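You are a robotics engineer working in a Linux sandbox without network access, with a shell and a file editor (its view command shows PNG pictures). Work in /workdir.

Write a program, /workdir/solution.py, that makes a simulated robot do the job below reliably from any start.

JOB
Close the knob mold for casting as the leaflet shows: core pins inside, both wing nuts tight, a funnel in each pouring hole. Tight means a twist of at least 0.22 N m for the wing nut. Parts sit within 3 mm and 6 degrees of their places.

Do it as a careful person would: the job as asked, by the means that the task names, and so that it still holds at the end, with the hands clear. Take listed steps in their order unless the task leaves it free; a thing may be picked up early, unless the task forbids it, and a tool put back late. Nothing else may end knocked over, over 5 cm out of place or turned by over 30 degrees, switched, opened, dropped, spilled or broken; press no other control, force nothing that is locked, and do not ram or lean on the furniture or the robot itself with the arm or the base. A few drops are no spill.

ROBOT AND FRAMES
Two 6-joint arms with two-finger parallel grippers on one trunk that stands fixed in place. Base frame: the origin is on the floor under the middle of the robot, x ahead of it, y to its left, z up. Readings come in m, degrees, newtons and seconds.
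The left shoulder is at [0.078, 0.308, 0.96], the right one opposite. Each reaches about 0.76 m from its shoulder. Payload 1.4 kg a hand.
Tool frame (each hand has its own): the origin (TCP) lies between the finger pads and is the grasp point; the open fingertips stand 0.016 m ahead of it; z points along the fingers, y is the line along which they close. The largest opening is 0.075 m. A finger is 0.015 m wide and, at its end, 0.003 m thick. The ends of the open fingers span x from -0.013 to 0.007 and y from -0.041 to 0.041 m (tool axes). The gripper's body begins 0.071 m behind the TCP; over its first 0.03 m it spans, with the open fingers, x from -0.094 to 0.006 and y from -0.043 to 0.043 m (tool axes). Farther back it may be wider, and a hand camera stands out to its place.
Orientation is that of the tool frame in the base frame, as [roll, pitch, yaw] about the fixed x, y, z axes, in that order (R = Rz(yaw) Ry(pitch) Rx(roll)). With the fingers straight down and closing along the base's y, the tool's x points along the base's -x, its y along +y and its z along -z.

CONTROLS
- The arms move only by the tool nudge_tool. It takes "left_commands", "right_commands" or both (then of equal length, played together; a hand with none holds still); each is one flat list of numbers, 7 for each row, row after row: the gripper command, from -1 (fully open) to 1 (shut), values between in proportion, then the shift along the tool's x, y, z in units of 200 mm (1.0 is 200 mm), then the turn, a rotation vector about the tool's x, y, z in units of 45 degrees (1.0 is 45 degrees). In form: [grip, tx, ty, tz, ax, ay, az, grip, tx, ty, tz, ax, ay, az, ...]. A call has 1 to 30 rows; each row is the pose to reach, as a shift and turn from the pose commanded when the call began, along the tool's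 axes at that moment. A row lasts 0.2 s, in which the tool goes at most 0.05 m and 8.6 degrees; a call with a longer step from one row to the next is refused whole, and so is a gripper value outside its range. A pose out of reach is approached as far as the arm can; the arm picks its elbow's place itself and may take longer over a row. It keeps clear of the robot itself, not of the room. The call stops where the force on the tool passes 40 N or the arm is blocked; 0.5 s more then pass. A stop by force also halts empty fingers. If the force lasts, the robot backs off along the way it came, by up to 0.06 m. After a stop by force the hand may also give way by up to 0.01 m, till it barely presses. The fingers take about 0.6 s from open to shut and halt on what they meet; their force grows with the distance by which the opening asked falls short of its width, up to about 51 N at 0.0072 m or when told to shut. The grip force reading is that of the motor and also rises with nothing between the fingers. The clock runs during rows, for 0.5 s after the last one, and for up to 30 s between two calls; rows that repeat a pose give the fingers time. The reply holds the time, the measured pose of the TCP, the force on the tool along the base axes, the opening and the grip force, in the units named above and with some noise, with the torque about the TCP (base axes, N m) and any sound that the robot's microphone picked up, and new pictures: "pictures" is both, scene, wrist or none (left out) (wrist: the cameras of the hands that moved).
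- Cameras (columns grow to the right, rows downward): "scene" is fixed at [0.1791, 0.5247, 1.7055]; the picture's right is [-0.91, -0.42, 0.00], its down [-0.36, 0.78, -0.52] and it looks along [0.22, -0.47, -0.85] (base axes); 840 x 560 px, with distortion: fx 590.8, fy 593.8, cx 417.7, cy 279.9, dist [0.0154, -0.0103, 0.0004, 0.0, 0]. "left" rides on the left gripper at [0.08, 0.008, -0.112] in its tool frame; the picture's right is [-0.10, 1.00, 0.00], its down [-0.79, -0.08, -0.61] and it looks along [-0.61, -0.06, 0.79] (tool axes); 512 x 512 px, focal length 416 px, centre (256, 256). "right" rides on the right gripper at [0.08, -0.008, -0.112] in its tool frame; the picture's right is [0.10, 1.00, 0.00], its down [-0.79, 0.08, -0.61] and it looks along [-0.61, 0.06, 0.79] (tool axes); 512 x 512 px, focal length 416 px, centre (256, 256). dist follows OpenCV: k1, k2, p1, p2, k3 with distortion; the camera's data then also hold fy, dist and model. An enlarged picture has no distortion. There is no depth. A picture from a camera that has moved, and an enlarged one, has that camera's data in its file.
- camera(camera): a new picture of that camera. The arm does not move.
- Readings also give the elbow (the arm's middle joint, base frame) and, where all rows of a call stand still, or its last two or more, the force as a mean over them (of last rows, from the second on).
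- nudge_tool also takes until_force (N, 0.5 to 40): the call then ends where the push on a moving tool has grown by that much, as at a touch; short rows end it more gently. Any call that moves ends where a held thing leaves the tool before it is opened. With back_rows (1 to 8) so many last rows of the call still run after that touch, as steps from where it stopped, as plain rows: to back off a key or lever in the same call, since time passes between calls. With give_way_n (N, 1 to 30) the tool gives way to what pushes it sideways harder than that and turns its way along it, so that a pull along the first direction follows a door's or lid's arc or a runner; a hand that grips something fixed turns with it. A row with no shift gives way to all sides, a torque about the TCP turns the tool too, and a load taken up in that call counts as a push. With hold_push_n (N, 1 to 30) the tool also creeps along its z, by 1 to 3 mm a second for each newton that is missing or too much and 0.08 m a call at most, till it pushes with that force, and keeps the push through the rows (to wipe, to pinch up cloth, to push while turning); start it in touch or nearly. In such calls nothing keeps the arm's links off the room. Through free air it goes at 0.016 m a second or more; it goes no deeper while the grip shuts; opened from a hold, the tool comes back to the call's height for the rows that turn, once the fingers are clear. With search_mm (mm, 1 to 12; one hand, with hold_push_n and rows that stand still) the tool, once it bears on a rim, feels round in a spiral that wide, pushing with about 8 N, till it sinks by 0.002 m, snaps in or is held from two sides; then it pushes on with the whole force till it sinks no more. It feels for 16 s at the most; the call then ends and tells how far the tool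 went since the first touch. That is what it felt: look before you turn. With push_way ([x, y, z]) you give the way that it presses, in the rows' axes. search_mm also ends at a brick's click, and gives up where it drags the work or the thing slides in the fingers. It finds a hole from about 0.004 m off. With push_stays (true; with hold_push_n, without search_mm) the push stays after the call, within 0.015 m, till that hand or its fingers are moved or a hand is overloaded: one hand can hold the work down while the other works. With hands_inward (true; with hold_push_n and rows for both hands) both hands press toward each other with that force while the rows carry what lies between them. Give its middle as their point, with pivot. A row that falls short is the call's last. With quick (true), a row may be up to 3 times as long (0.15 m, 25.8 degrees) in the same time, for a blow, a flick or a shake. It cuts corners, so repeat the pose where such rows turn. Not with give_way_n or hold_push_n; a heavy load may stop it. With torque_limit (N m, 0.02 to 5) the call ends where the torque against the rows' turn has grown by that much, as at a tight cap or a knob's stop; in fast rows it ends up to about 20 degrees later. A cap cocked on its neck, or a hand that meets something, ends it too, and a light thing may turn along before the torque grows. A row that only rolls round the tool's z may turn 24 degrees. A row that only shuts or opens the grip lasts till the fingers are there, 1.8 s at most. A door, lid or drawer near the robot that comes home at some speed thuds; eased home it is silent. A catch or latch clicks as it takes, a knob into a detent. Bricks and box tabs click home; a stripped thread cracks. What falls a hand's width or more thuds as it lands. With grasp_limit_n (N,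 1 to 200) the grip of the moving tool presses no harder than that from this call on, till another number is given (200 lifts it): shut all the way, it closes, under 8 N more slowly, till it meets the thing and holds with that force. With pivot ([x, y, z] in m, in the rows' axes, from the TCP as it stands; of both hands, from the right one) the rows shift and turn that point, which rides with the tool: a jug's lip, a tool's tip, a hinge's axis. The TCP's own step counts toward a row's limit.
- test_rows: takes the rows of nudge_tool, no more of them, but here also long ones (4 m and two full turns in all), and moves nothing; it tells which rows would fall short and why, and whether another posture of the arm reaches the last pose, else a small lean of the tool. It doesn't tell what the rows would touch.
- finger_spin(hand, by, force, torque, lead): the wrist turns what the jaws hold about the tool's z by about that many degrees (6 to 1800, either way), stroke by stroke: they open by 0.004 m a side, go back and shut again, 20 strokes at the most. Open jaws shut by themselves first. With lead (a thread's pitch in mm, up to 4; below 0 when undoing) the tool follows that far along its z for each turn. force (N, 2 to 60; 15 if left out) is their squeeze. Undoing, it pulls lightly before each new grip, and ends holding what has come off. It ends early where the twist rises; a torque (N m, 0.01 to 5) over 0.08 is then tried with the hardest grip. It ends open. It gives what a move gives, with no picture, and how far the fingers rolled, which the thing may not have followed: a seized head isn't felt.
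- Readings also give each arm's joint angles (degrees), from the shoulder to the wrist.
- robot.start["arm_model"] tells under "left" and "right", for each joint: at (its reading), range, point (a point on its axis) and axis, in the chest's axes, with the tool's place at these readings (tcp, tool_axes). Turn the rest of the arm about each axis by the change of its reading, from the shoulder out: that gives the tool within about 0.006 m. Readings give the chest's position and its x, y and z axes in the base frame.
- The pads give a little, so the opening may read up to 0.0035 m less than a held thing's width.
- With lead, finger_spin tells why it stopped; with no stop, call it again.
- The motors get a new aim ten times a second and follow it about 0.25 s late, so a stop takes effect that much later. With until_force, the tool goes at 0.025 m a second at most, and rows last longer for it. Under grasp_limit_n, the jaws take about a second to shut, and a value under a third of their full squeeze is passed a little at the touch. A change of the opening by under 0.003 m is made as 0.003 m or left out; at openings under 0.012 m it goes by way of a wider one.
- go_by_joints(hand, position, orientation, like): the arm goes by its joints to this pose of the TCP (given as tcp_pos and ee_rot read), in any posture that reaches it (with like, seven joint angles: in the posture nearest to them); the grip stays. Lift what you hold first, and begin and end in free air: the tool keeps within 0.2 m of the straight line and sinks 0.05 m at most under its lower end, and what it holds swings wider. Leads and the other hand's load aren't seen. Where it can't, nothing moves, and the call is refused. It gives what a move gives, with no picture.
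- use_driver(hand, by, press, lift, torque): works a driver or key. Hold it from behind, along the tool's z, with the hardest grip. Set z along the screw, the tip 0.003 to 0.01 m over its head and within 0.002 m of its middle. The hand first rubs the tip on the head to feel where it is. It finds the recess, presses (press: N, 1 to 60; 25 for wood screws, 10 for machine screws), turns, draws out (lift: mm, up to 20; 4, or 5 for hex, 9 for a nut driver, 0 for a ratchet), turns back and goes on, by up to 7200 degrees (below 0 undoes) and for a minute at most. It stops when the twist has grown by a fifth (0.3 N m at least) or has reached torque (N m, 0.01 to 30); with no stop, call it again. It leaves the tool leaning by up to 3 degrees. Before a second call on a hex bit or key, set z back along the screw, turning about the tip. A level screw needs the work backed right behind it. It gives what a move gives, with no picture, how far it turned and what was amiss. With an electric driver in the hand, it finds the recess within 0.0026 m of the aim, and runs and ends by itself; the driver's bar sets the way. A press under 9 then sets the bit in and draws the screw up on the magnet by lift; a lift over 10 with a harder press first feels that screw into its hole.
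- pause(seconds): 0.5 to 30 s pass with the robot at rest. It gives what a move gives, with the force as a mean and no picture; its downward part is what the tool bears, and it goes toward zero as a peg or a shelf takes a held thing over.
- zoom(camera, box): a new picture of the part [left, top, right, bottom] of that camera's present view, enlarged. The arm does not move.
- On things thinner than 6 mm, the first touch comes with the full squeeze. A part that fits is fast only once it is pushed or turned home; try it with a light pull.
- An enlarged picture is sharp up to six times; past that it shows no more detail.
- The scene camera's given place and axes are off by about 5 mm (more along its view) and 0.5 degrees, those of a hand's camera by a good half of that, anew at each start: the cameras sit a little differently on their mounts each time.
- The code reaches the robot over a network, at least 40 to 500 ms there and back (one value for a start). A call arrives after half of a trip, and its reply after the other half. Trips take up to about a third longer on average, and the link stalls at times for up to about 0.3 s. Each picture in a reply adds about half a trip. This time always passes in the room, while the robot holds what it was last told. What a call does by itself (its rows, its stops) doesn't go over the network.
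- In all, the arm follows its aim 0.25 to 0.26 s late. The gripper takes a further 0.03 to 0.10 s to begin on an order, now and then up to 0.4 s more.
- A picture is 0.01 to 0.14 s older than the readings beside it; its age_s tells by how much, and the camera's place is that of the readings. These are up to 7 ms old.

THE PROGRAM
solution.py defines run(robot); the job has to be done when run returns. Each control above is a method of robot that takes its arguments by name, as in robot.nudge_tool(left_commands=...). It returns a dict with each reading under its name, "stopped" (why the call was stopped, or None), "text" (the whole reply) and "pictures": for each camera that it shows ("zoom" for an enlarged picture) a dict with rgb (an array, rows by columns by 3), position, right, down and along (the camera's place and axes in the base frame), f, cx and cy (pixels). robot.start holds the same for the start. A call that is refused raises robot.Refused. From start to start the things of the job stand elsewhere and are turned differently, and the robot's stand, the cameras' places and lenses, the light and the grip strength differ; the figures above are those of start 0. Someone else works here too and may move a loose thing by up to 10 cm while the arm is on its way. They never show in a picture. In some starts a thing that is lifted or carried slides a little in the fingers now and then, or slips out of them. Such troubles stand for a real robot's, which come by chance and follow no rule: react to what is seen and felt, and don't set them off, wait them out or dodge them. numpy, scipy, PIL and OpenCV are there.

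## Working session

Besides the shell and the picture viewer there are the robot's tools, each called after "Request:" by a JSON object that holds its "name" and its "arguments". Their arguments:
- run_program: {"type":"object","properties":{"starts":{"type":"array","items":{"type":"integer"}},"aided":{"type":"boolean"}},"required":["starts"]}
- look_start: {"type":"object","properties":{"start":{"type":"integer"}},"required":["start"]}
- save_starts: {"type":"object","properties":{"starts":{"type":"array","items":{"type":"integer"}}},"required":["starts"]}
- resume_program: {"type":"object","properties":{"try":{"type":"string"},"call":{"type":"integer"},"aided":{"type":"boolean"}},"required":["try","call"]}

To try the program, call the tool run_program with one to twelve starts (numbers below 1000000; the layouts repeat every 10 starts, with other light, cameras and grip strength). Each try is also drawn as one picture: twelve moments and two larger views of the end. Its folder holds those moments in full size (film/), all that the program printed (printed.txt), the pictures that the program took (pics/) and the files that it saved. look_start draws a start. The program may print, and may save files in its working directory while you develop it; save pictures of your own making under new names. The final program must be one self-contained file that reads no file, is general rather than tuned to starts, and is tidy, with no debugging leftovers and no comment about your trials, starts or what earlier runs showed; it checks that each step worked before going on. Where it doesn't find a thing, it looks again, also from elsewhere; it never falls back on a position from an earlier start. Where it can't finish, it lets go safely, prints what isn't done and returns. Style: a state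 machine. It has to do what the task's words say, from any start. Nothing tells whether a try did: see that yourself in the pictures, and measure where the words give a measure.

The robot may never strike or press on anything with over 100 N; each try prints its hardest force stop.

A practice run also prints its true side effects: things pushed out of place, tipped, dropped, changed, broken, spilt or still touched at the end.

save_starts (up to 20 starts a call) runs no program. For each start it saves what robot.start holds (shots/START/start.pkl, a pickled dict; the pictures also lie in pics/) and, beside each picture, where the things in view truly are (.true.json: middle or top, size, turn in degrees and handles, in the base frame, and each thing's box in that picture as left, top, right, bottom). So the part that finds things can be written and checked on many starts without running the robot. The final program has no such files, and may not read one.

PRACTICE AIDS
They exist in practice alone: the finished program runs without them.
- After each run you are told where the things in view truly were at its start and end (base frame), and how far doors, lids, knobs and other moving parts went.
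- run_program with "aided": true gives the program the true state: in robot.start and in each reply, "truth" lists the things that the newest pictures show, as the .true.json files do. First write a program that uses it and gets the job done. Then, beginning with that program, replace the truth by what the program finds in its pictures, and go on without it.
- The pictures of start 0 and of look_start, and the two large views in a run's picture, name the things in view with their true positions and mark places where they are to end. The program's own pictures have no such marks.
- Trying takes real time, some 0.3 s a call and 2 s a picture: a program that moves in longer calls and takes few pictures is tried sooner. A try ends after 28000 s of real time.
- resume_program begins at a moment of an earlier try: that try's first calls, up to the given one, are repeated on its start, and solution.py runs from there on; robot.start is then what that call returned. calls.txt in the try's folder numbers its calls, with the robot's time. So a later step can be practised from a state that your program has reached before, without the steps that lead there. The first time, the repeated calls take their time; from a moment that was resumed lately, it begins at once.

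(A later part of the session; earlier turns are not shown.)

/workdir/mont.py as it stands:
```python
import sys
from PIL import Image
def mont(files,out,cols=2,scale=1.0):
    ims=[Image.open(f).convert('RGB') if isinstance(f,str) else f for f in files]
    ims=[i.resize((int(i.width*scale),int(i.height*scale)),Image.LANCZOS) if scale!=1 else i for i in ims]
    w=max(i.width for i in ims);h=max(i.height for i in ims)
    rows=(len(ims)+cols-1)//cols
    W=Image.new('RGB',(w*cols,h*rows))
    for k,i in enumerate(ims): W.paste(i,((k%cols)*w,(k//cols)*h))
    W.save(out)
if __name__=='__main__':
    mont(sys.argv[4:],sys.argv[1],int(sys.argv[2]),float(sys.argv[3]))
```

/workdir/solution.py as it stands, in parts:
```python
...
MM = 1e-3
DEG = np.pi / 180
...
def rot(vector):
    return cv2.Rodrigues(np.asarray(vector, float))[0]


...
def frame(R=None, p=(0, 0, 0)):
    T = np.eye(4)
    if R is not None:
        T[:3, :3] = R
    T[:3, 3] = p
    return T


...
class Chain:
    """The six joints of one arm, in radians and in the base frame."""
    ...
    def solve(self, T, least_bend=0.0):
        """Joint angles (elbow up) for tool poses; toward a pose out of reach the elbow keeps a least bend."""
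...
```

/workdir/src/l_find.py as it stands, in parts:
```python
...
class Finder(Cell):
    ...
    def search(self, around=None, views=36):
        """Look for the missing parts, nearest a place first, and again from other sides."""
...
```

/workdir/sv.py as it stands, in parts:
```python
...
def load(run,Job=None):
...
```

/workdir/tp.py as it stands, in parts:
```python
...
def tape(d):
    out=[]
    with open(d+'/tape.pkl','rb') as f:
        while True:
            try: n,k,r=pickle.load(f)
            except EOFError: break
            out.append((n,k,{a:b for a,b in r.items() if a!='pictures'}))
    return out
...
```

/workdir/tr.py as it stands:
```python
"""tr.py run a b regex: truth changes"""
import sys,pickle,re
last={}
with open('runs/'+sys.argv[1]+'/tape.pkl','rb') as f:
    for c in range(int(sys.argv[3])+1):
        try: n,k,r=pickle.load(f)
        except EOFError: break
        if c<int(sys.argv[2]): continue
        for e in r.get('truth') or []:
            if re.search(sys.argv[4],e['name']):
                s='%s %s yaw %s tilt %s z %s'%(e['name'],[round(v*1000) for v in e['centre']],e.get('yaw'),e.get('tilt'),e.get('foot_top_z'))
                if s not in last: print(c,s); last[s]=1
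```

```bash
cd /workdir; lg(){ awk -F'[][ ]' -v a=$2 -v b=$3 '$2>=a && $2<=b' runs/047_start$1/log.txt | grep -vE ">> |colour|level|hover|mold [01]" | cut -c1-150; }; echo 86; lg 86 280 292 | head -24;  python3 tr.py 047_start86 280 300 'nut' | cut -c1-100; lg 86 370 382 | head; lg 86 500 530 | head -30; echo 88;  lg 88 340 400 | grep -v try | head -40; python3 tr.py 047_start88 340 420 'nut' | cut -c1-100|head -22
```

```text
86
[280 632s] PLACED clamp plate 1 0.974 193 [-0.4 1.5 0. -0. -0. -0. ]
[282 638s] PLACED clamp plate 2 0.922 389 [-0.4 1.1 -0.3 -0. -0. -0.2]
[282 638s] plan wing nut left 9.29 False w 0.045 lean put 45 part tilt 30
[284 656s] spot wing nut 0.803 253 [1.4 -3.7 -8.6 -2.1 2.7 0.7]
[284 656s] approach [1.6 -3.6 -8.4 -0.9 -0.3 1.3] lean 5.14
[289 664s] straddle True [0.1 0. 11.7 0.4 0.1 0. ] [-5.1, -2.1, 22.1]
[289 664s] SETBACK TAKE the fingers did not get to the wing nut
[290 665s] plan wing nut left 9.33 False w 0.045 lean put 40 part tilt 30
[292 684s] spot wing nut 0.87 265 [9.1 -3.2 5.7 16. 3.1 -1.7]
[292 684s] approach [9. -2.9 5.7 -0. 0.1 -1.8] lean 20.1
280 wing nut [329, 152, 759] yaw -79.0 tilt 90 z [0.745, 0.774]
280 wing nut [267, 209, 750] yaw 26.0 tilt 81 z [0.732, 0.768]
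295 wing nut [330, 152, 759] yaw -79.0 tilt 90 z [0.745, 0.774]
296 wing nut [329, 152, 808] yaw -79.0 tilt 90 z [0.794, 0.822]
298 wing nut [471, 362, 867] yaw 29.0 tilt 31 z [0.852, 0.882]
299 wing nut [470, 362, 792] yaw 29.0 tilt 31 z [0.778, 0.807]
300 wing nut [471, 362, 773] yaw 29.0 tilt 31 z [0.758, 0.788]
[370 824s] nut 0.833 [-82.1, 0.2, 79.2] 78.7 179
[374 839s] stroke 1 [-0.07, -0.01, 0.08] None
[377 841s] nut 0.808 [-82.0, 0.2, 78.8] 77.8 179
[377 841s] SETBACK PUSH there is no way to take the wing nut
[380 851s] try wing nut 0.619 0.709 90
[380 851s] examine [286.0, 210.0, 751.0] True None
[381 851s] try wing nut 0.713 0.237 111
[381 851s] examine [429.0, 162.0, 827.0] True None
[382 851s] examine [427.0, 209.0, 826.0] True None
[505 1266s] examine [593.0, 466.0, 751.0] False None
[505 1266s] found [('nnel', 410, -148, 758, 9), ('nnel', 450, -67, 775, 0)]
[505 1266s] SETBACK SEARCH a wing nut is not to be found
[511 1285s] try wing nut 0.822 1 81.4
[511 1285s] examine [273.0, 209.0, 740.0] True wing nut
[511 1285s] found [('nnel', 410, -148, 758, 9), ('nnel', 450, -67, 775, 0), (' nut', 272, 208, 745, 81)]
[511 1285s] SETBACK PUSH there is no way to take the wing nut
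[514 1316s] try wing nut 0.785 0.942 80.9
[514 1316s] try wing nut 0.817 0.942 80.7
[514 1316s] examine [262.0, 194.0, 740.0] True wing nut
[514 1316s] found [('nnel', 410, -148, 758, 9), ('nnel', 450, -67, 775, 0), (' nut', 273, 209, 746, 81)]
[514 1316s] plan wing nut left 12.1 False w 0.045 lean put 50 part tilt 30
[517 1353s] spot wing nut 0.779 251 [0.6 -4.1 -3.9 -0.7 1. -0.5]
[517 1353s] approach [0.5 -4.1 -3.9 -0.2 -0.1 -0.3] lean 0.466
[522 1360s] straddle True [-1.4 0.5 8.6 0.6 0.2 -0.3] [-3.2, 0.0, 16.5]
[522 1360s] SETBACK TAKE the fingers did not get to the wing nut
[523 1362s] SETBACK PUSH there is no way to take the wing nut
[527 1374s] try wing nut 0.81 1 80.3
[527 1374s] examine [268.0, 211.0, 740.0] True wing nut
[527 1374s] found [('nnel', 410, -148, 758, 9), ('nnel', 450, -67, 775, 0), (' nut', 270, 211, 733, 80)]
[527 1374s] SETBACK PUSH there is no way to take the wing nut
[530 1379s] try wing nut 0.857 1 82.6
[530 1379s] examine [269.0, 211.0, 740.0] True wing nut
[530 1379s] found [('nnel', 410, -148, 758, 9), ('nnel', 450, -67, 775, 0), (' nut', 272, 210, 741, 83)]
[530 1379s] SETBACK PUSH there is no way to take the wing nut
88
[341 829s] spot wing nut 0.786 251 [-3.3 0.7 6.8 4.9 19.5 2.6]
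[341 829s] approach [-2.7 0.6 6.4 2.2 -0.3 2.6] lean 8.14
[346 838s] straddle True [-2. -3. -1.5 -1. 0.8 -0. ] [-1.4, -2.3, 0.9]
[347 840s] closed 0.012 60.0 [-3.3 -2. -2.7 -0.8 1. 0. ]
[351 850s] relay 0.75 [1.6 -1.1 -1. 0.2 -0.8 -0.1] [1.1, 2.9, 4.8]
[355 854s] spot wing nut 0.473 232 [8.4 -7.8 7.2 -91.1 -42.1 -36.9]
[358 865s] examine [541.0, -2.0, 751.0] True None
[359 865s] examine [379.0, -42.0, 751.0] True wing nut
[359 865s] found [('nnel', 558, -76, 767, 1), ('nnel', 559, 13, 766, 1), (' nut', 379, -41, 757, 91)]
[362 921s] push wing nut left [379.0, -41.0, 757.0] [28. 7.5 0. 0. 0. 0. ] 0
[363 921s] spot wing nut 0.797 174 [10.5 -1.1 2.7 8.4 1.6 0.4]
[363 921s] plan wing nut right 23.4 False w 0.0452 lean put 20 part tilt 117
[366 949s] spot wing nut 0.85 240 [-8.6 2.8 -6.7 2.5 -1.1 -1.7]
[366 949s] approach [-8.6 3.1 -6.9 -0.1 -0.9 -1.6] lean 9
[371 956s] straddle True [1.2 -1.4 2.4 -0.1 0. -0. ] [-1.5, -2.5, 3.1]
[372 958s] closed 0.042 59.7 [1.1 -3. 1.8 -0.5 -0. 0. ]
[376 967s] relay 0.25 [4.1 -2.1 -0.4 -0.1 -1.6 -0.5] [1.0, -1.0, 5.2]
[380 971s] spot wing nut 0.438 200 [2.3 -7.4 12.3 -3.3 57.8 -88.5]
[383 987s] examine [323.0, -21.0, 751.0] True wing nut
[383 987s] found [('nnel', 558, -76, 767, 1), ('nnel', 559, 13, 766, 1), (' nut', 323, -17, 741, 89)]
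[383 987s] SETBACK PUSH there is no way to take the wing nut
[386 993s] examine [539.0, -1.0, 751.0] True None
[387 993s] examine [325.0, -26.0, 751.0] True wing nut
[387 993s] found [('nnel', 558, -76, 767, 1), ('nnel', 559, 13, 766, 1), (' nut', 319, -17, 743, 89)]
[387 993s] SETBACK PUSH there is no way to take the wing nut
[390 1011s] examine [539.0, -2.0, 751.0] True None
[391 1011s] examine [326.0, -27.0, 751.0] True wing nut
[391 1011s] found [('nnel', 558, -76, 767, 1), ('nnel', 559, 13, 766, 1), (' nut', 321, -16, 739, 86)]
[391 1011s] SETBACK PUSH there is no way to take the wing nut
[394 1037s] examine [539.0, -1.0, 751.0] True None
[395 1037s] examine [327.0, -27.0, 751.0] True wing nut
[395 1037s] found [('nnel', 558, -76, 767, 1), ('nnel', 559, 13, 766, 1), (' nut', 321, -17, 742, 89)]
[395 1037s] SETBACK PUSH there is no way to take the wing nut
[398 1064s] examine [538.0, 1.0, 751.0] True None
[399 1064s] examine [325.0, -24.0, 751.0] True wing nut
[399 1064s] found [('nnel', 558, -76, 767, 1), ('nnel', 559, 13, 766, 1), (' nut', 321, -15, 740, 89)]
[399 1064s] SETBACK PUSH there is no way to take the wing nut
340 wing nut [375, 103, 841] yaw -94.0 tilt 0 z [0.83, 0.853]
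340 wing nut [422, -51, 759] yaw -9.0 tilt 90 z [0.745, 0.774]
347 wing nut [428, -51, 762] yaw 19.0 tilt 75 z [0.745, 0.779]
348 wing nut [428, -54, 816] yaw 18.0 tilt 73 z [0.798, 0.833]
349 wing nut [343, -32, 788] yaw -94.0 tilt 95 z [0.778, 0.798]
350 wing nut [353, -8, 771] yaw -93.0 tilt 96 z [0.76, 0.781]
351 wing nut [348, -18, 764] yaw -93.0 tilt 96 z [0.754, 0.774]
352 wing nut [378, -36, 764] yaw -95.0 tilt 98 z [0.754, 0.774]
353 wing nut [379, -39, 759] yaw -95.0 tilt 90 z [0.745, 0.774]
372 wing nut [380, -43, 759] yaw -93.0 tilt 90 z [0.747, 0.772]
373 wing nut [380, -47, 813] yaw -92.0 tilt 90 z [0.801, 0.825]
374 wing nut [279, -5, 781] yaw -150.0 tilt 118 z [0.766, 0.796]
375 wing nut [299, 16, 770] yaw -150.0 tilt 115 z [0.757, 0.783]
376 wing nut [294, 7, 763] yaw -150.0 tilt 117 z [0.749, 0.776]
377 wing nut [323, -10, 763] yaw -151.0 tilt 118 z [0.749, 0.776]
378 wing nut [323, -10, 758] yaw -150.0 tilt 117 z [0.745, 0.771]
379 wing nut [321, -16, 759] yaw -154.0 tilt 90 z [0.745, 0.774]
```

```bash
cd /workdir; sed -n '/^def nut_shape/,/^def [a-z_]*(/p' src/c_parts.py; sed -n '/^class Shape/,$p' src/b_shape.py | grep -A22 -E "def (prism|plate|slab|lathe|contour)"; ls runs/047_start80/t028[5-9]* runs/047_start80/t043[5-9]* runs/047_start86/t0284* runs/047_start86/t0517*
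```

```text
def nut_shape():
    shape = Shape(1).lathe([(8.5, 0), (8.5, 10.75)]).ring(0, 0, 10.75, 4.3).ring(0, 0, 0, 4.3, (0, -1), (0, -1))
    outline = [(6.55, 10.7), (8.15, 2.4), (12.2, 3.6), (21.3, 12.6), (22.3, 19.7), (18.55, 23.3), (11.7, 21.5)]
    wing = Shape(1).prism(outline, -1.7, 1.7, foot=1)
    for angle in (0, np.pi):
        shape.join(wing, turn(EZ, angle) @ turn(EX, np.pi / 2))
    return shape


def board_shape():
    def prism(self, outline, low, high, foot=0.5, weight=1.0):
        """An upright prism over a convex, counter-clockwise outline."""
        outline = np.array(outline, float)
        sides = np.roll(outline, -1, 0) - outline
        normals = np.c_[sides[:, 1], -sides[:, 0], np.zeros(len(sides))]
        for i, (a, side) in enumerate(zip(outline, sides)):
            self.line((*a, high), (*(a + side), high), normals[i], EZ, weight)
            self.line((*a, low), (*a, high), normals[i], normals[i - 1], weight * 0.5)
            if foot:
                self.line((*a, low), (*(a + side), low), normals[i], -EZ, weight * foot)
        return self.solid([(*a, z) for a in outline for z in (low, high)])

    def box(self, length, width, low, high, x=0.0, y=0.0, foot=0.5, weight=1.0):
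        signs = np.array([(-1, -1), (1, -1), (1, 1), (-1, 1)])
        return self.prism((x, y) + signs * (length / 2, width / 2), low, high, foot, weight)

    def lathe(self, profile, x=0.0, y=0.0, rings=None, weight=1.0):
        """A round body from its (radius, height) profile, bottom to top; rings weighs each circle."""
        profile = np.array(profile, float)
        steps = np.diff(profile, axis=0)
        normals = np.vstack([(0, -1), np.c_[steps[:, 1], -steps[:, 0]], (0, 1)])
        a = np.arange(16) * np.pi / 8
        for i, (r, z) in enumerate(profile):
            if rings is None or rings[i]:
                self.ring(x, y, z, r, normals[i], normals[i + 1], weight * (1 if rings is None else rings[i]))
        for (r0, z0), (r1, z1) in zip(profile, profile[1:]):
            if z1 - z0 > 0.1:
                self.solid([(x + r * np.cos(t), y + r * np.sin(t), z) for t in a for r, z in ((r0, z0), (r1, z1))])
            if z1 - z0 > 2:
                count = max(2, int((z1 - z0) / min(self.spacing, 1.5)))
                self.cones.append((np.eye(4), np.array([x, y, r0, z0, r1, z1]) * MM, count, weight))
        return self

    def join(self, other, T):
        """Take in another shape that stands at T."""
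        e = other.edges
        turned = [e[:, i:i + 3] @ T[:3, :3].T for i in (3, 6, 9)]
        self.edges = np.vstack([self.edges, np.c_[apply(T, e[:, :3]), np.hstack(turned), e[:, 12]]])
        self.cones += [(T @ F, *rest) for F, *rest in other.cones]
--
    def contour(self, eye):
        """Points, tangents and weights of all the lines seen from a place in the shape's frame."""
        e = self.edges
        to_eye = unit(eye - e[:, :3])
        first, second = (e[:, 6:9] * to_eye).sum(1), (e[:, 9:12] * to_eye).sum(1)
        seen = np.maximum(first, second) > 0.08
        points, tangents, weights = [e[seen, :3]], [e[seen, 3:6]], [e[seen, 12]]
        for F, (x, y, r0, z0, r1, z1), count, weight in self.cones:
            local = apply(inv(F), eye) - (x, y, 0)
            reach = r0 + (r1 - r0) * (local[2] - z0) / (z1 - z0)
            if abs(reach) >= norm(local[:2]):
                continue
            along = (np.arange(count)[:, None] + 0.5) / count
            for sign in (1, -1):
                angle = heading(local) + sign * np.arccos(reach / norm(local[:2]))
                out = np.array([np.cos(angle), np.sin(angle), 0])
                a, b = apply(F, [(x, y, z0) + r0 * out, (x, y, z1) + r1 * out])
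                points.append(a + along * (b - a))
                tangents.append(np.tile(unit(b - a), (count, 1)))
                weights.append(np.full(count, weight))
        points, tangents, weights = np.vstack(points), np.vstack(tangents), np.concatenate(weights)
        seen = ~self.hides(eye, points + 0.3 * MM * unit(eye - points), -0.15 * MM)
        return points[seen], tangents[seen], weights[seen]
runs/047_start80/t0285_084_placed.jpg
runs/047_start80/t0288_085_spot.jpg
runs/047_start80/t0436_115_examine.jpg
runs/047_start80/t0438_116_search.jpg
runs/047_start80/t0439_117_examine.jpg
runs/047_start86/t0284_066_spot.jpg
runs/047_start86/t0517_151_spot.jpg
```

```bash
cd /workdir; python3 mont.py v/a.png 3 0.9 runs/047_start80/t0288_085_spot.jpg runs/047_start80/t0436_115_examine.jpg runs/047_start86/t0284_066_spot.jpg runs/047_start86/t0517_151_spot.jpg runs/047_start88/t0387_*examine.jpg runs/047_start88/t0341_*spot.jpg
```

```text
(no output)
```

View /workdir/v/a.png

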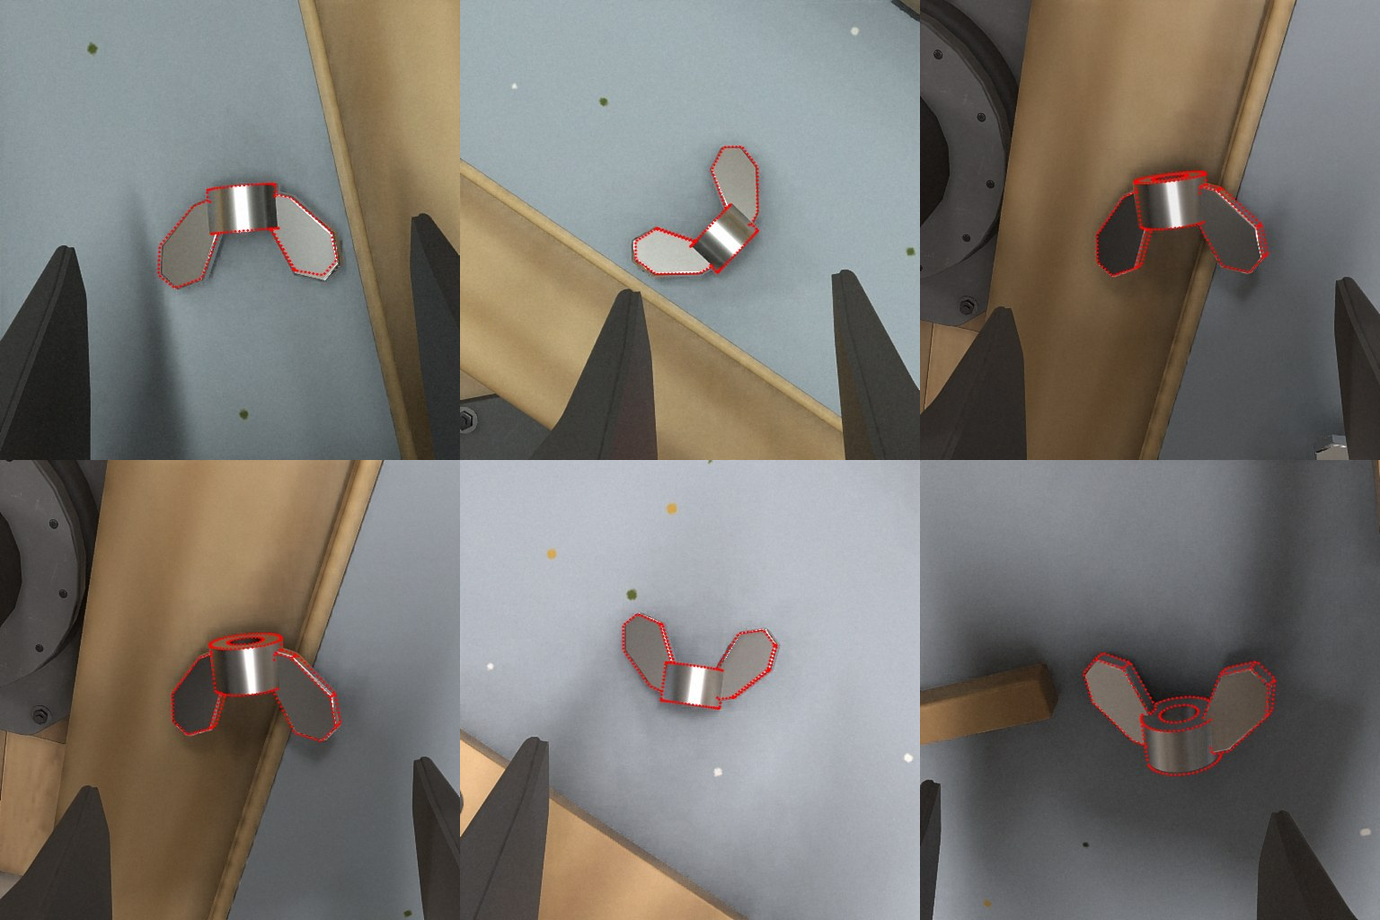

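```bash
cd /workdir; python3 tp.py 047_start88 348 354 j | cut -c1-260; python3 tp.py 047_start88 373 379 j | cut -c1-260; awk -F'[][ ]' '$2>=347 && $2<=354' runs/047_start88/log.txt | cut -c1-250 | head; cat tp.py
```

```text
348 r 3 g1.00 [415.4, -59.9, 828.1] [-174.0, 2.7, -110.3] F [1.3, 0.8, -1.6] T [0.06, 0.02, 0.04] o 0.012 60.1  [38.5, 44.1, 0.0, 78.3, 52.2, 93.8, -31.2]
349 r 25 g1.00 [337.2, -14.6, 793.5] [-174.2, 31.9, 135.2] F [-0.6, -0.9, 0.2] T [0.05, 0.06, -0.02] o 0.012 59.9  [52.7, 45.5, 0.0, 85.4, 60.4, 120.5, 102.2]
350 r 1 g1.00 [347.3, 9.0, 777.3] [-178.8, 29.8, 133.4] F [-2.9, -4.3, 0.5] T [-0.02, 0.0, -0.02] o 0.012 59.8  [53.0, 48.2, 0.0, 83.7, 54.8, 119.1, 101.7]
351 r 4 g1.00 [342.9, -1.8, 770.0] [-176.7, 31.1, 134.2] F [1.1, 2.9, 4.8] T [0.08, 0.05, 0.01] o 0.012 59.7  [52.9, 48.6, 0.0, 85.2, 55.1, 120.1, 102.1]
352 r 1 g1.00 [374.0, -19.5, 769.2] [-178.4, 32.9, 131.7] F [-0.5, 0.2, 1.7] T [0.04, 0.07, -0.04] o 0.012 60.1  [48.9, 49.0, 0.0, 85.0, 52.5, 122.4, 99.5]
353 r 1 g-0.49 [368.9, -26.8, 770.8] [-175.7, 33.5, 133.7] F [-2.9, -0.6, 3.7] T [0.08, 0.0, -0.05] o 0.0556 0.0  [48.9, 48.9, 0.0, 85.0, 54.5, 122.8, 99.0]
354 r 2 g-0.49 [369.9, -24.5, 819.8] [-176.8, 33.4, 133.2] F [0.9, 0.3, -1.4] T [0.06, -0.01, 0.03] o 0.0558 0.1  [49.0, 43.5, 0.0, 82.4, 61.5, 122.8, 99.0]
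373 r 3 g1.00 [379.2, -48.2, 826.5] [174.2, -6.4, -171.5] F [1.1, 1.1, -1.2] T [0.03, -0.03, -0.05] o 0.042 59.8  [32.5, 48.6, 0.0, 72.4, 62.5, 82.1, 24.1]
374 r 17 g1.00 [277.2, 0.4, 793.3] [-165.9, 18.3, 132.3] F [0.5, 2.8, -1.7] T [0.02, 0.05, 0.0] o 0.042 59.8  [54.2, 46.0, 0.0, 84.4, 67.8, 104.4, 106.5]
375 r 1 g1.00 [297.8, 20.1, 782.2] [-170.0, 16.0, 131.0] F [-4.3, -4.9, 0.3] T [-0.04, -0.01, -0.01] o 0.042 60.0  [52.9, 48.6, 0.0, 81.2, 63.6, 103.2, 104.9]
376 r 5 g1.00 [290.9, 12.3, 774.2] [-168.8, 18.0, 131.5] F [1.0, -1.0, 5.2] T [0.09, -0.08, -0.01] o 0.042 60.1  [53.8, 48.9, 0.0, 83.1, 63.3, 104.7, 106.0]
377 r 2 g1.00 [320.7, -4.9, 773.5] [-170.0, 19.8, 130.0] F [-4.0, -3.8, 4.8] T [0.13, -0.01, 0.0] o 0.042 59.8  [49.8, 49.1, 0.0, 82.6, 62.1, 107.4, 103.7]
378 r 1 g-0.49 [317.5, -8.4, 775.9] [-168.7, 19.7, 130.4] F [-1.1, 0.1, 1.5] T [0.07, -0.05, -0.01] o 0.056 0.0  [49.7, 49.0, 0.0, 82.5, 63.5, 107.1, 103.5]
379 r 2 g-0.49 [314.4, -7.6, 820.2] [-169.1, 19.4, 129.9] F [2.8, 3.8, -1.2] T [-0.06, -0.04, -0.03] o 0.056 0.0  [50.0, 44.1, 0.0, 80.4, 70.3, 106.7, 104.2]
[347 840s] closed 0.012 60.0 [-3.3 -2. -2.7 -0.8 1. 0. ]
[348 841s] >> RELAY
[351 850s] relay 0.75 [1.6 -1.1 -1. 0.2 -0.8 -0.1] [1.1, 2.9, 4.8]
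import pickle,sys,numpy as np
def tape(d):
    out=[]
    with open(d+'/tape.pkl','rb') as f:
        while True:
            try: n,k,r=pickle.load(f)
            except EOFError: break
            out.append((n,k,{a:b for a,b in r.items() if a!='pictures'}))
    return out
if __name__=='__main__':
    t=tape('runs/'+sys.argv[1]); a,b=int(sys.argv[2]),int(sys.argv[3])
    for i in range(a,b+1):
        n,k,r=t[i]
        h='left' if 'left_commands' in k or k.get('camera')=='left' else 'right'
        if n!='nudge_tool':
            print(i,n); continue
        print(i,h[0],len(k[h+'_commands'])//7,'g%.2f'%k[h+'_commands'][0],np.round(np.array(r[h+'_tcp_pos'])*1000,1).tolist(),r[h+'_ee_rot'],'F',r[h+'_ft_force'],'T',r[h+'_wrist_torque'],'o',r[h+'_opening'],r[h+'_finger_force'],(r['stopped'] or '')[:40], r[h+'_joint angles'] if len(sys.argv)>4 else '')
```

```bash
cd /workdir; cat > t.py <<'EOF'
from tp import *
import solution as S
t=tape('runs/047_start88')
st=t[0][2]
print({h:st['arm_model'][h]['range'] for h in ('left','right')})
ch=S.Chain(st,'right')
from scipy.spatial.transform import Rotation
aim=None
for i in range(347,354):
    n,k,r=t[i]
    T=S.frame(Rotation.from_euler('xyz',r['right_ee_rot'],degrees=True).as_matrix(),r['right_tcp_pos'])
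    print(i,(ch.solve(T)/S.DEG).round(1),r['right_joint angles'],np.round(k['right_commands'][-6:],3))
    print('    ',[l for l in r['text'].split('\n') if not l.startswith(('left_','right_','clock','chest'))])
EOF
python3 t.py
```

```text
{'left': [[-148.0, 173.0], [-88.0, 118.0], [0.0, 0.0], [2.0, 175.0], [-88.0, 88.0], [2.0, 178.0], [-118.0, 118.0]], 'right': [[-148.0, 173.0], [-88.0, 118.0], [0.0, 0.0], [2.0, 175.0], [-88.0, 88.0], [2.0, 178.0], [-118.0, 118.0]]}
347 [ 38.3  48.6  83.6  41.3  92.4 -31.5] [38.3, 48.6, 0.0, 83.6, 41.3, 92.5, -31.5] [ 0.  0.  0.  0.  0. -0.]
     ["right joints allow a turn about the tool's z of: [150.0, -80.0]", 'stops so far: 1, the hardest at 40 N']
348 [ 38.5  44.   78.4  52.1  93.7 -31.2] [38.5, 44.1, 0.0, 78.3, 52.2, 93.8, -31.2] [-0.02 -0.04 -0.35  0.03  0.03 -0.  ]
     ["right joints allow a turn about the tool's z of: [150.0, -80.0]", 'stops so far: 1, the hardest at 40 N']
349 [ 52.7  45.5  85.5  60.3 120.5 102.2] [52.7, 45.5, 0.0, 85.4, 60.4, 120.5, 102.2] [-0.03  0.48  0.19  0.79 -0.13  2.46]
     ["right joints allow a turn about the tool's z of: [10.0, -230.0]", 'stops so far: 1, the hardest at 40 N']
350 [ 52.9  48.2  83.7  54.8 119.1 101.7] [53.0, 48.2, 0.0, 83.7, 54.8, 119.1, 101.7] [ 0.09  0.15  0.   -0.11  0.08  0.03]
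     ["right joints allow a turn about the tool's z of: [10.0, -230.0]", 'stops so far: 1, the hardest at 40 N']
351 [ 52.9  48.7  85.1  55.2 120.1 102.1] [52.9, 48.6, 0.0, 85.2, 55.1, 120.1, 102.1] [-0.01 -0.13  0.1   0.1  -0.07 -0.03]
     ["right joints allow a turn about the tool's z of: [10.0, -230.0]", 'stops so far: 1, the hardest at 40 N']
352 [ 48.9  49.   84.9  52.6 122.3  99.6] [48.9, 49.0, 0.0, 85.0, 52.5, 122.4, 99.5] [-0.15  0.1   0.07 -0.05 -0.03  0.06]
     ["right joints allow a turn about the tool's z of: [10.0, -220.0]", 'stops so far: 1, the hardest at 40 N']
353 [ 48.9  49.   85.   54.6 122.8  99.1] [48.9, 48.9, 0.0, 85.0, 54.5, 122.8, 99.0] [ 0.  0.  0. -0. -0. -0.]
     ["right joints allow a turn about the tool's z of: [10.0, -220.0]", 'stops so far: 1, the hardest at 40 N']
```

```bash
cd /workdir; cat > t.py <<'EOF'
from tp import *
import solution as S
from solution import *
t=tape('runs/047_start88')
st=t[0][2]
ch=S.Chain(st,'right')
def rd(r): return S.frame(Rotation.from_euler('xyz',r['right_ee_rot'],degrees=True).as_matrix(),r['right_tcp_pos'])
for a,b in ((344,355),(369,380)):
  C=rd(t[a][2])
  for i in range(a+1,b):
    n,k,r=t[i]
    if 'right_commands' not in k: continue
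    row=np.array(k['right_commands'][-6:]); C=C@frame(rot(row[3:]*45*DEG),row[:3]*0.2)
    print(i,'cmd',(ch.solve(C)/DEG).round(1),'read',(ch.solve(rd(r))/DEG).round(1),(C[:3,3]/MM).round(),r['right_elbow'],'left tcp',r['left_tcp_pos'])
EOF
python3 t.py; ls runs/047_start88/film | head -20
```

```text
345 cmd [ 38.2  47.4  83.2  42.2  92.6 -30.7] read [ 38.1  47.4  83.4  42.1  92.6 -31.7] [418. -57. 783.] [0.2289, -0.168, 1.1389] left tcp [0.2391, 0.4437, 0.971]
346 cmd [ 38.1  50.   83.6  40.7  92.5 -30.8] read [ 38.2  48.5  83.4  41.5  92.6 -31.6] [415. -60. 762.] [0.231, -0.165, 1.135] left tcp [0.2389, 0.4437, 0.971]
347 cmd [ 38.1  50.   83.6  40.7  92.5 -30.8] read [ 38.3  48.6  83.6  41.3  92.4 -31.5] [415. -60. 762.] [0.231, -0.165, 1.135] left tcp [0.2389, 0.4436, 0.9709]
348 cmd [ 38.5  43.7  77.8  53.1  94.4 -30.3] read [ 38.5  44.   78.4  52.1  93.7 -31.2] [416. -61. 834.] [0.2189, -0.1729, 1.15] left tcp [0.2388, 0.4436, 0.9709]
349 cmd [ 52.6  47.1  85.3  61.4 121.  103.3] read [ 52.7  45.5  85.5  60.3 120.5 102.2] [334. -21. 785.] [0.186, -0.1341, 1.145] left tcp [0.2386, 0.4435, 0.9709]
350 cmd [ 52.9  49.6  82.9  55.1 118.6 101.7] read [ 52.9  48.2  83.7  54.8 119.1 101.7] [346.  10. 770.] [0.1899, -0.127, 1.1358] left tcp [0.2386, 0.4434, 0.9709]
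351 cmd [ 52.7  51.   85.6  56.7 120.6 103. ] read [ 52.9  48.7  85.1  55.2 120.1 102.1] [335. -17. 755.] [0.1911, -0.1261, 1.1341] left tcp [0.2386, 0.4434, 0.9709]
352 cmd [ 48.6  51.   84.6  52.9 123.3  99.8] read [ 48.9  49.   84.9  52.6 122.3  99.6] [374. -27. 757.] [0.204, -0.135, 1.1331] left tcp [0.2386, 0.4434, 0.9709]
353 cmd [ 48.6  51.   84.6  52.9 123.3  99.8] read [ 48.9  49.   85.   54.6 122.8  99.1] [374. -27. 757.] [0.204, -0.135, 1.1331] left tcp [0.2385, 0.4434, 0.9709]
354 cmd [ 49.   43.8  81.4  62.8 123.2 100.3] read [ 49.   43.6  82.3  61.7 122.8  99. ] [372. -25. 822.] [0.1921, -0.1478, 1.1512] left tcp [0.2385, 0.4434, 0.9709]
370 cmd [33.1 53.  76.1 53.5 81.1 24.7] read [33.  53.1 76.2 53.2 81.  24.6] [378. -40. 778.] [0.2539, -0.1741, 1.119] left tcp [0.2391, 0.4429, 0.97]
371 cmd [33.  55.7 76.3 52.3 81.2 24.8] read [33.2 53.6 76.3 52.6 81.  24.8] [374. -43. 758.] [0.255, -0.1733, 1.1169] left tcp [0.239, 0.4428, 0.97]
372 cmd [33.  55.7 76.3 52.3 81.2 24.8] read [33.1 53.6 76.4 52.7 81.4 24.7] [374. -43. 758.] [0.255, -0.1732, 1.1162] left tcp [0.239, 0.4428, 0.97]
373 cmd [31.7 48.7 70.6 63.8 83.  23.6] read [32.5 48.6 72.5 62.5 82.1 24.1] [388. -53. 832.] [0.2439, -0.1831, 1.1349] left tcp [0.2392, 0.4428, 0.97]
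374 cmd [ 53.8  45.6  84.9  68.1 105.4 106.3] read [ 54.2  45.9  84.5  67.7 104.3 106.5] [279.  -6. 794.] [0.183, -0.1302, 1.1439] left tcp [0.239, 0.4427, 0.97]
375 cmd [ 51.9  49.8  81.5  62.5 103.3 104. ] read [ 52.9  48.6  81.2  63.6 103.3 104.9] [302.  15. 773.] [0.1908, -0.1259, 1.1341] left tcp [0.239, 0.4426, 0.97]
376 cmd [ 53.5  51.2  84.7  63.8 105.2 105.6] read [ 53.7  48.9  83.1  63.2 104.8 106. ] [281.  -6. 756.] [0.1889, -0.123, 1.1339] left tcp [0.2389, 0.4426, 0.97]
377 cmd [ 49.1  51.   82.9  61.1 108.9 103.4] read [ 49.8  49.1  82.7  62.  107.4 103.7] [326. -14. 760.] [0.2021, -0.132, 1.133] left tcp [0.2389, 0.4426, 0.9699]
378 cmd [ 49.1  51.   82.9  61.1 108.9 103.4] read [ 49.7  49.   82.6  63.4 107.1 103.6] [326. -14. 760.] [0.2019, -0.133, 1.133] left tcp [0.2389, 0.4426, 0.9699]
379 cmd [ 49.6  43.9  79.6  70.9 106.9 103.9] read [ 50.   44.   80.5  70.2 106.7 104.2] [319.  -8. 825.] [0.191, -0.1439, 1.15] left tcp [0.2389, 0.4425, 0.9699]
00_0s.png
01_72s.png
02_138s.png
03_277s.png
04_438s.png
05_681s.png
06_1024s.png
07_1271s.png
08_1565s.png
09_2040s.png
10_2515s.png
11_2959s.png
```

```bash
cd /workdir; cat > t.py <<'EOF'
import pickle,glob,re,numpy as np
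np.set_printoptions(precision=1,suppress=True,linewidth=200)
for s in (88,80,83):
    fs=sorted(glob.glob('runs/047_start%d/state_c*.pkl'%s),key=lambda f:int(re.search(r'_c(\d+)',f).group(1)))
    print(s)
    for f in fs[::2][:14]:
        st=pickle.load(open(f,'rb'))
        print('  ',st['calls'],*[np.degrees(a['droop']) for a in st['arms']])
EOF
python3 t.py; for s in 80 81 82 83 84 86 87 88; do echo == $s; grep -E "<nudge" runs/047_start$s/log.txt | grep -v "joints allow[^/]*$" | cut -c1-200 | sed 's/right joints allow.*//;s/left joints allow.*//' | head -7; done
```

```text
88
   87 [-0.  -0.2  0.   0.1 -0.1  0. ] [ 2.5 -1.2  0.2  1.9 -1.9  1.5]
   137 [ 0.1  0.1  0.  -0.2 -0.1  0.1] [ 2.5 -1.2  0.2  1.9 -1.9  1.5]
   178 [ 0.4  0.3 -0.2  0.2  0.6  0.3] [ 2.5 -1.2  0.2  1.9 -1.9  1.5]
   240 [ 0.1  0.3 -0.3 -0.1  0.1  0.3] [ 2.5 -1.2  0.2  1.9 -1.9  1.5]
   266 [ 0.1  0.2 -0.2 -0.2  0.1  0.3] [ 4.1 -1.7 -2.   5.4 -1.1  4.8]
   338 [-0.2 -0.  -0.5  0.2 -0.1  0. ] [ 3.1 -1.3 -0.9  4.5 -0.8  2.6]
   359 [-0.1 -0.1 -0.4  0.1 -0.1  0. ] [ 3.4 -1.9  1.2  1.7 -2.8  2.4]
   380 [-0.1 -0.1 -0.3  0.1 -0.   0. ] [ 3.7 -1.3  0.2  1.5 -3.1  2.1]
   387 [-0.1 -0.1 -0.3  0.1 -0.   0. ] [ 3.5 -1.7  1.3  0.6 -2.9  2.4]
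   395 [-0.1 -0.1 -0.3  0.1 -0.   0. ] [ 3.5 -1.9  1.6  0.5 -2.9  2.3]
   403 [-0.1 -0.1 -0.3  0.1 -0.   0. ] [ 3.4 -1.9  1.6  0.3 -2.9  2.3]
   411 [-0.1 -0.1 -0.3  0.1 -0.   0. ] [ 3.2 -1.9  1.9  0.2 -2.8  2.2]
   434 [-0.1  0.1  0.1 -0.1  0.2  0.2] [ 3.1 -1.9  1.9  0.8 -2.5  1.9]
   506 [ 0.2 -0.1 -0.2  0.   0.1  0.2] [ 3.1 -1.9  1.9  0.8 -2.5  1.9]
80
   107 [ 0.  -0.  -0.3 -0.  -0.   0. ] [-0.  -0.1  0.1 -0.1  0.  -0.1]
   177 [ 0.  -0.3  0.5 -0.3  0.1  0. ] [-0.  -0.1  0.1 -0.1  0.  -0.1]
   243 [-0.  -0.6  0.7 -0.5  0.1 -0.1] [-0.  -0.1  0.1 -0.1  0.  -0.1]
   253 [-0.  -0.5  0.6 -0.5  0.1 -0. ] [-0.   0.   0.  -0.1  0.1  0. ]
   294 [ 0.1  0.4  0.1 -0.6  0.5  0. ] [-0.2 -0.4  0.1 -0.  -0.1 -0.3]
   374 [ 0.2  0.3 -0.7  0.4  0.1  0.2] [-0.2 -0.4  0.1 -0.  -0.1 -0.3]
   436 [-0.2 -0.3  0.4 -0.3  0.1 -0. ] [-0.2 -0.4  0.1 -0.  -0.1 -0.3]
   442 [-0.  -0.3  0.2 -0.1  0.2  0. ] [-0.2 -0.4  0.1 -0.  -0.1 -0.3]
   523 [-0.1  0.2  0.1 -0.4 -0.   0.1] [ 0.  -0.5  0.4 -0.3 -0.1 -0.1]
   1185 [-0.4 -1.8  2.7 -0.6  2.9  0.5] [ 0.  -0.1  0.3 -0.2 -0.  -0.1]
   1210 [-0.1 -2.3  2.1 -0.4  1.3  0.7] [ 0.1 -0.2  0.4 -0.4  0.1 -0.1]
   1413 [-0.1 -2.3  2.1 -0.4  1.3  0.7] [ 0.  -0.8  1.1 -0.9 -0.   0.3]
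   1450 [-0.1 -2.3  2.1 -0.4  1.3  0.7] [-0.  -0.6  0.4 -0.3  0.1 -0.1]
83
   76 [-0.  -0.  -0.1  0.  -0.1 -0.1] [ 0.1  0.2 -0.3  0.2 -0.2  0. ]
   88 [-0.1 -0.1  0.   0.1 -0.1 -0.1] [ 0.2  0.3 -0.3  0.2 -0.3  0.2]
   135 [-0.1 -0.2  0.2 -0.3 -0.3 -0.1] [ 0.2  0.3 -0.3  0.2 -0.3  0.2]
   183 [ 0.1 -0.3  0.1  0.  -0.   0. ] [ 0.2  0.3 -0.3  0.2 -0.3  0.2]
   296 [-0.  -0.5  0.5 -0.7  0.   0.3] [ 0.1 -0.2  0.1  0.   0.1 -0.1]
   348 [ 0.1 -0.3 -0.1  0.3  0.2  0.1] [ 0.1 -0.2  0.1  0.   0.1 -0.1]
   418 [-0.  -0.1 -0.   0.  -0.1  0.2] [ 0.1 -0.2  0.1  0.   0.1 -0.1]
   844 [-0.2 -0.2  0.5 -0.1 -0.2 -0.3] [ 0.1 -0.1 -0.5  0.   0.  -0. ]
   883 [-0.  -0.2  0.   0.1 -0.2  0.1] [-0.1 -0.   0.  -0.1  0.  -0.1]
== 80
[613 1271s] <nudge_tool> {} stopped in row 3 (left hand): the force on the tool passed its limit at 40 N (the readings are from after the stop); the commanded pose is now the measured one
[675 1369s] <nudge_tool> {} stopped in row 2 (left hand): the arm was blocked (hand on something outside); the commanded pose is now the measured one
[742 1456s] <nudge_tool> {} stopped in row 4 (left hand): the held thing left the tool; the commanded pose is now the measured one
[744 1460s] <nudge_tool> {} stopped in row 3 (left hand): the held thing left the tool; the commanded pose is now the measured one
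[748 1466s] <nudge_tool> {} stopped in row 3 (left hand): the held thing left the tool; the commanded pose is now the measured one
[867 1628s] <nudge_tool> {} stopped in row 3 (left hand): the held thing left the tool; the commanded pose is now the measured one
[895 1666s] <nudge_tool> {} stopped in row 2 (left hand): the force on the tool passed its limit at 40 N (the readings are from after the stop); the commanded pose is now the measured one
== 81
[491 1136s] <nudge_tool> {} stopped in row 1 (right hand): the force on the tool passed its limit at 40 N (the readings are from after the stop); the commanded pose is now the measured one
[826 1606s] <nudge_tool> {} stopped in row 2 (left hand): the arm was blocked (hand on something outside); the commanded pose is now the measured one
[839 1619s] <nudge_tool> {} stopped in row 3 (left hand): the held thing left the tool; the commanded pose is now the measured one
[924 1720s] <nudge_tool> {} stopped in row 3 (left hand): the held thing left the tool; the commanded pose is now the measured one
[1031 1844s] <nudge_tool> {} stopped in row 1 (left hand): the held thing left the tool; the commanded pose is now the measured one
[1047 1862s] <nudge_tool> {} stopped in row 4 (left hand): the held thing left the tool; the commanded pose is now the measured one
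[1066 1888s] <nudge_tool> {} stopped in row 4 (left hand): the held thing left the tool; the commanded pose is now the measured one
== 82
[576 1225s] <nudge_tool> {'quick': True} stopped in row 3 (left hand): the held thing left the tool; the commanded pose is now the measured one
[577 1228s] <nudge_tool> {} left hand out of reach, approached as far as the arm can: row 8 (row 8: joint 6 at its end (1 is at the shoulder); short by 0.002 m and 7.0 degrees)
[674 1444s] <nudge_tool> {} stopped in row 3 (left hand): the held thing left the tool; the commanded pose is now the measured one
[677 1447s] <nudge_tool> {} stopped in row 2 (left hand): the arm was blocked (hand on something outside); the commanded pose is now the measured one
[789 1582s] <nudge_tool> {} stopped in row 2 (left hand): the arm was blocked (hand on something outside); the commanded pose is now the measured one
[866 1672s] <nudge_tool> {} stopped in row 1 (left hand): the arm was blocked (hand on something outside); the commanded pose is now the measured one
[868 1674s] <nudge_tool> {} stopped in row 1 (left hand): the held thing left the tool; the commanded pose is now the measured one
== 83
[727 1265s] <nudge_tool> {} stopped in row 4 (left hand): the held thing left the tool; the commanded pose is now the measured one
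[812 1376s] <nudge_tool> {} stopped in row 5 (left hand): the held thing left the tool; the commanded pose is now the measured one
== 84
[719 1492s] <nudge_tool> {} stopped in row 3 (left hand): the held thing left the tool; the commanded pose is now the measured one
[729 1502s] <nudge_tool> {} stopped in row 2 (left hand): the arm was blocked (hand on something outside); the commanded pose is now the measured one
[736 1509s] <nudge_tool> {} stopped in row 3 (left hand): the held thing left the tool; the commanded pose is now the measured one
[903 1715s] <nudge_tool> {} stopped in row 4 (right hand): the held thing left the tool; the commanded pose is now the measured one
[944 1762s] <nudge_tool> {} stopped in row 3 (left hand): the held thing left the tool; the commanded pose is now the measured one
[962 1795s] <nudge_tool> {} stopped in row 4 (right hand): the held thing left the tool; the commanded pose is now the measured one
== 86
[2 11s] <nudge_tool> {} stopped in row 15 (right hand): the force on the tool passed its limit at 40 N (the readings are from after the stop); the commanded pose is now the measured one
[3 12s] <nudge_tool> {} the right forearm leant on something, up to 6 N
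[5 24s] <nudge_tool> {} the right forearm leant on something, up to 11 N
== 87
[219 476s] <nudge_tool> {} stopped in row 7 (left hand): the held thing left the tool; the commanded pose is now the measured one
[692 1219s] <nudge_tool> {} stopped in row 4 (left hand): the held thing left the tool; the commanded pose is now the measured one
[752 1288s] <nudge_tool> {} stopped in row 3 (left hand): the held thing left the tool; the commanded pose is now the measured one
[814 1360s] <nudge_tool> {} stopped in row 5 (left hand): the held thing left the tool; the commanded pose is now the measured one
[845 1398s] <nudge_tool> {} stopped in row 6 (left hand): the held thing left the tool; the commanded pose is now the measured one
[863 1422s] <nudge_tool> {} stopped in row 6 (left hand): the held thing left the tool; the commanded pose is now the measured one
== 88
[2 11s] <nudge_tool> {} the right forearm leant on something, up to 5 N / stopped in row 9 (right hand): the force on the tool passed its limit at 40 N (the readings are from after the stop); the comm
[3 12s] <nudge_tool> {} right hand out of reach, approached as far as the arm can: row 2 (row 2: joint 4 at its end (1 is at the shoulder); short by 0.005 m and 0.0 degrees) / the right forearm leant 
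[5 24s] <nudge_tool> {} the right forearm leant on something, up to 9 N
[521 1406s] <nudge_tool> {} stopped in row 1 (left hand): the held thing left the tool; the commanded pose is now the measured one
[829 1849s] <nudge_tool> {} stopped in row 3 (left hand): the held thing left the tool; the commanded pose is now the measured one
[859 1894s] <nudge_tool> {} stopped in row 4 (left hand): the held thing left the tool; the commanded pose is now the measured one
[875 1921s] <nudge_tool> {} stopped in row 4 (left hand): the held thing left the tool; the commanded pose is now the measured one
```

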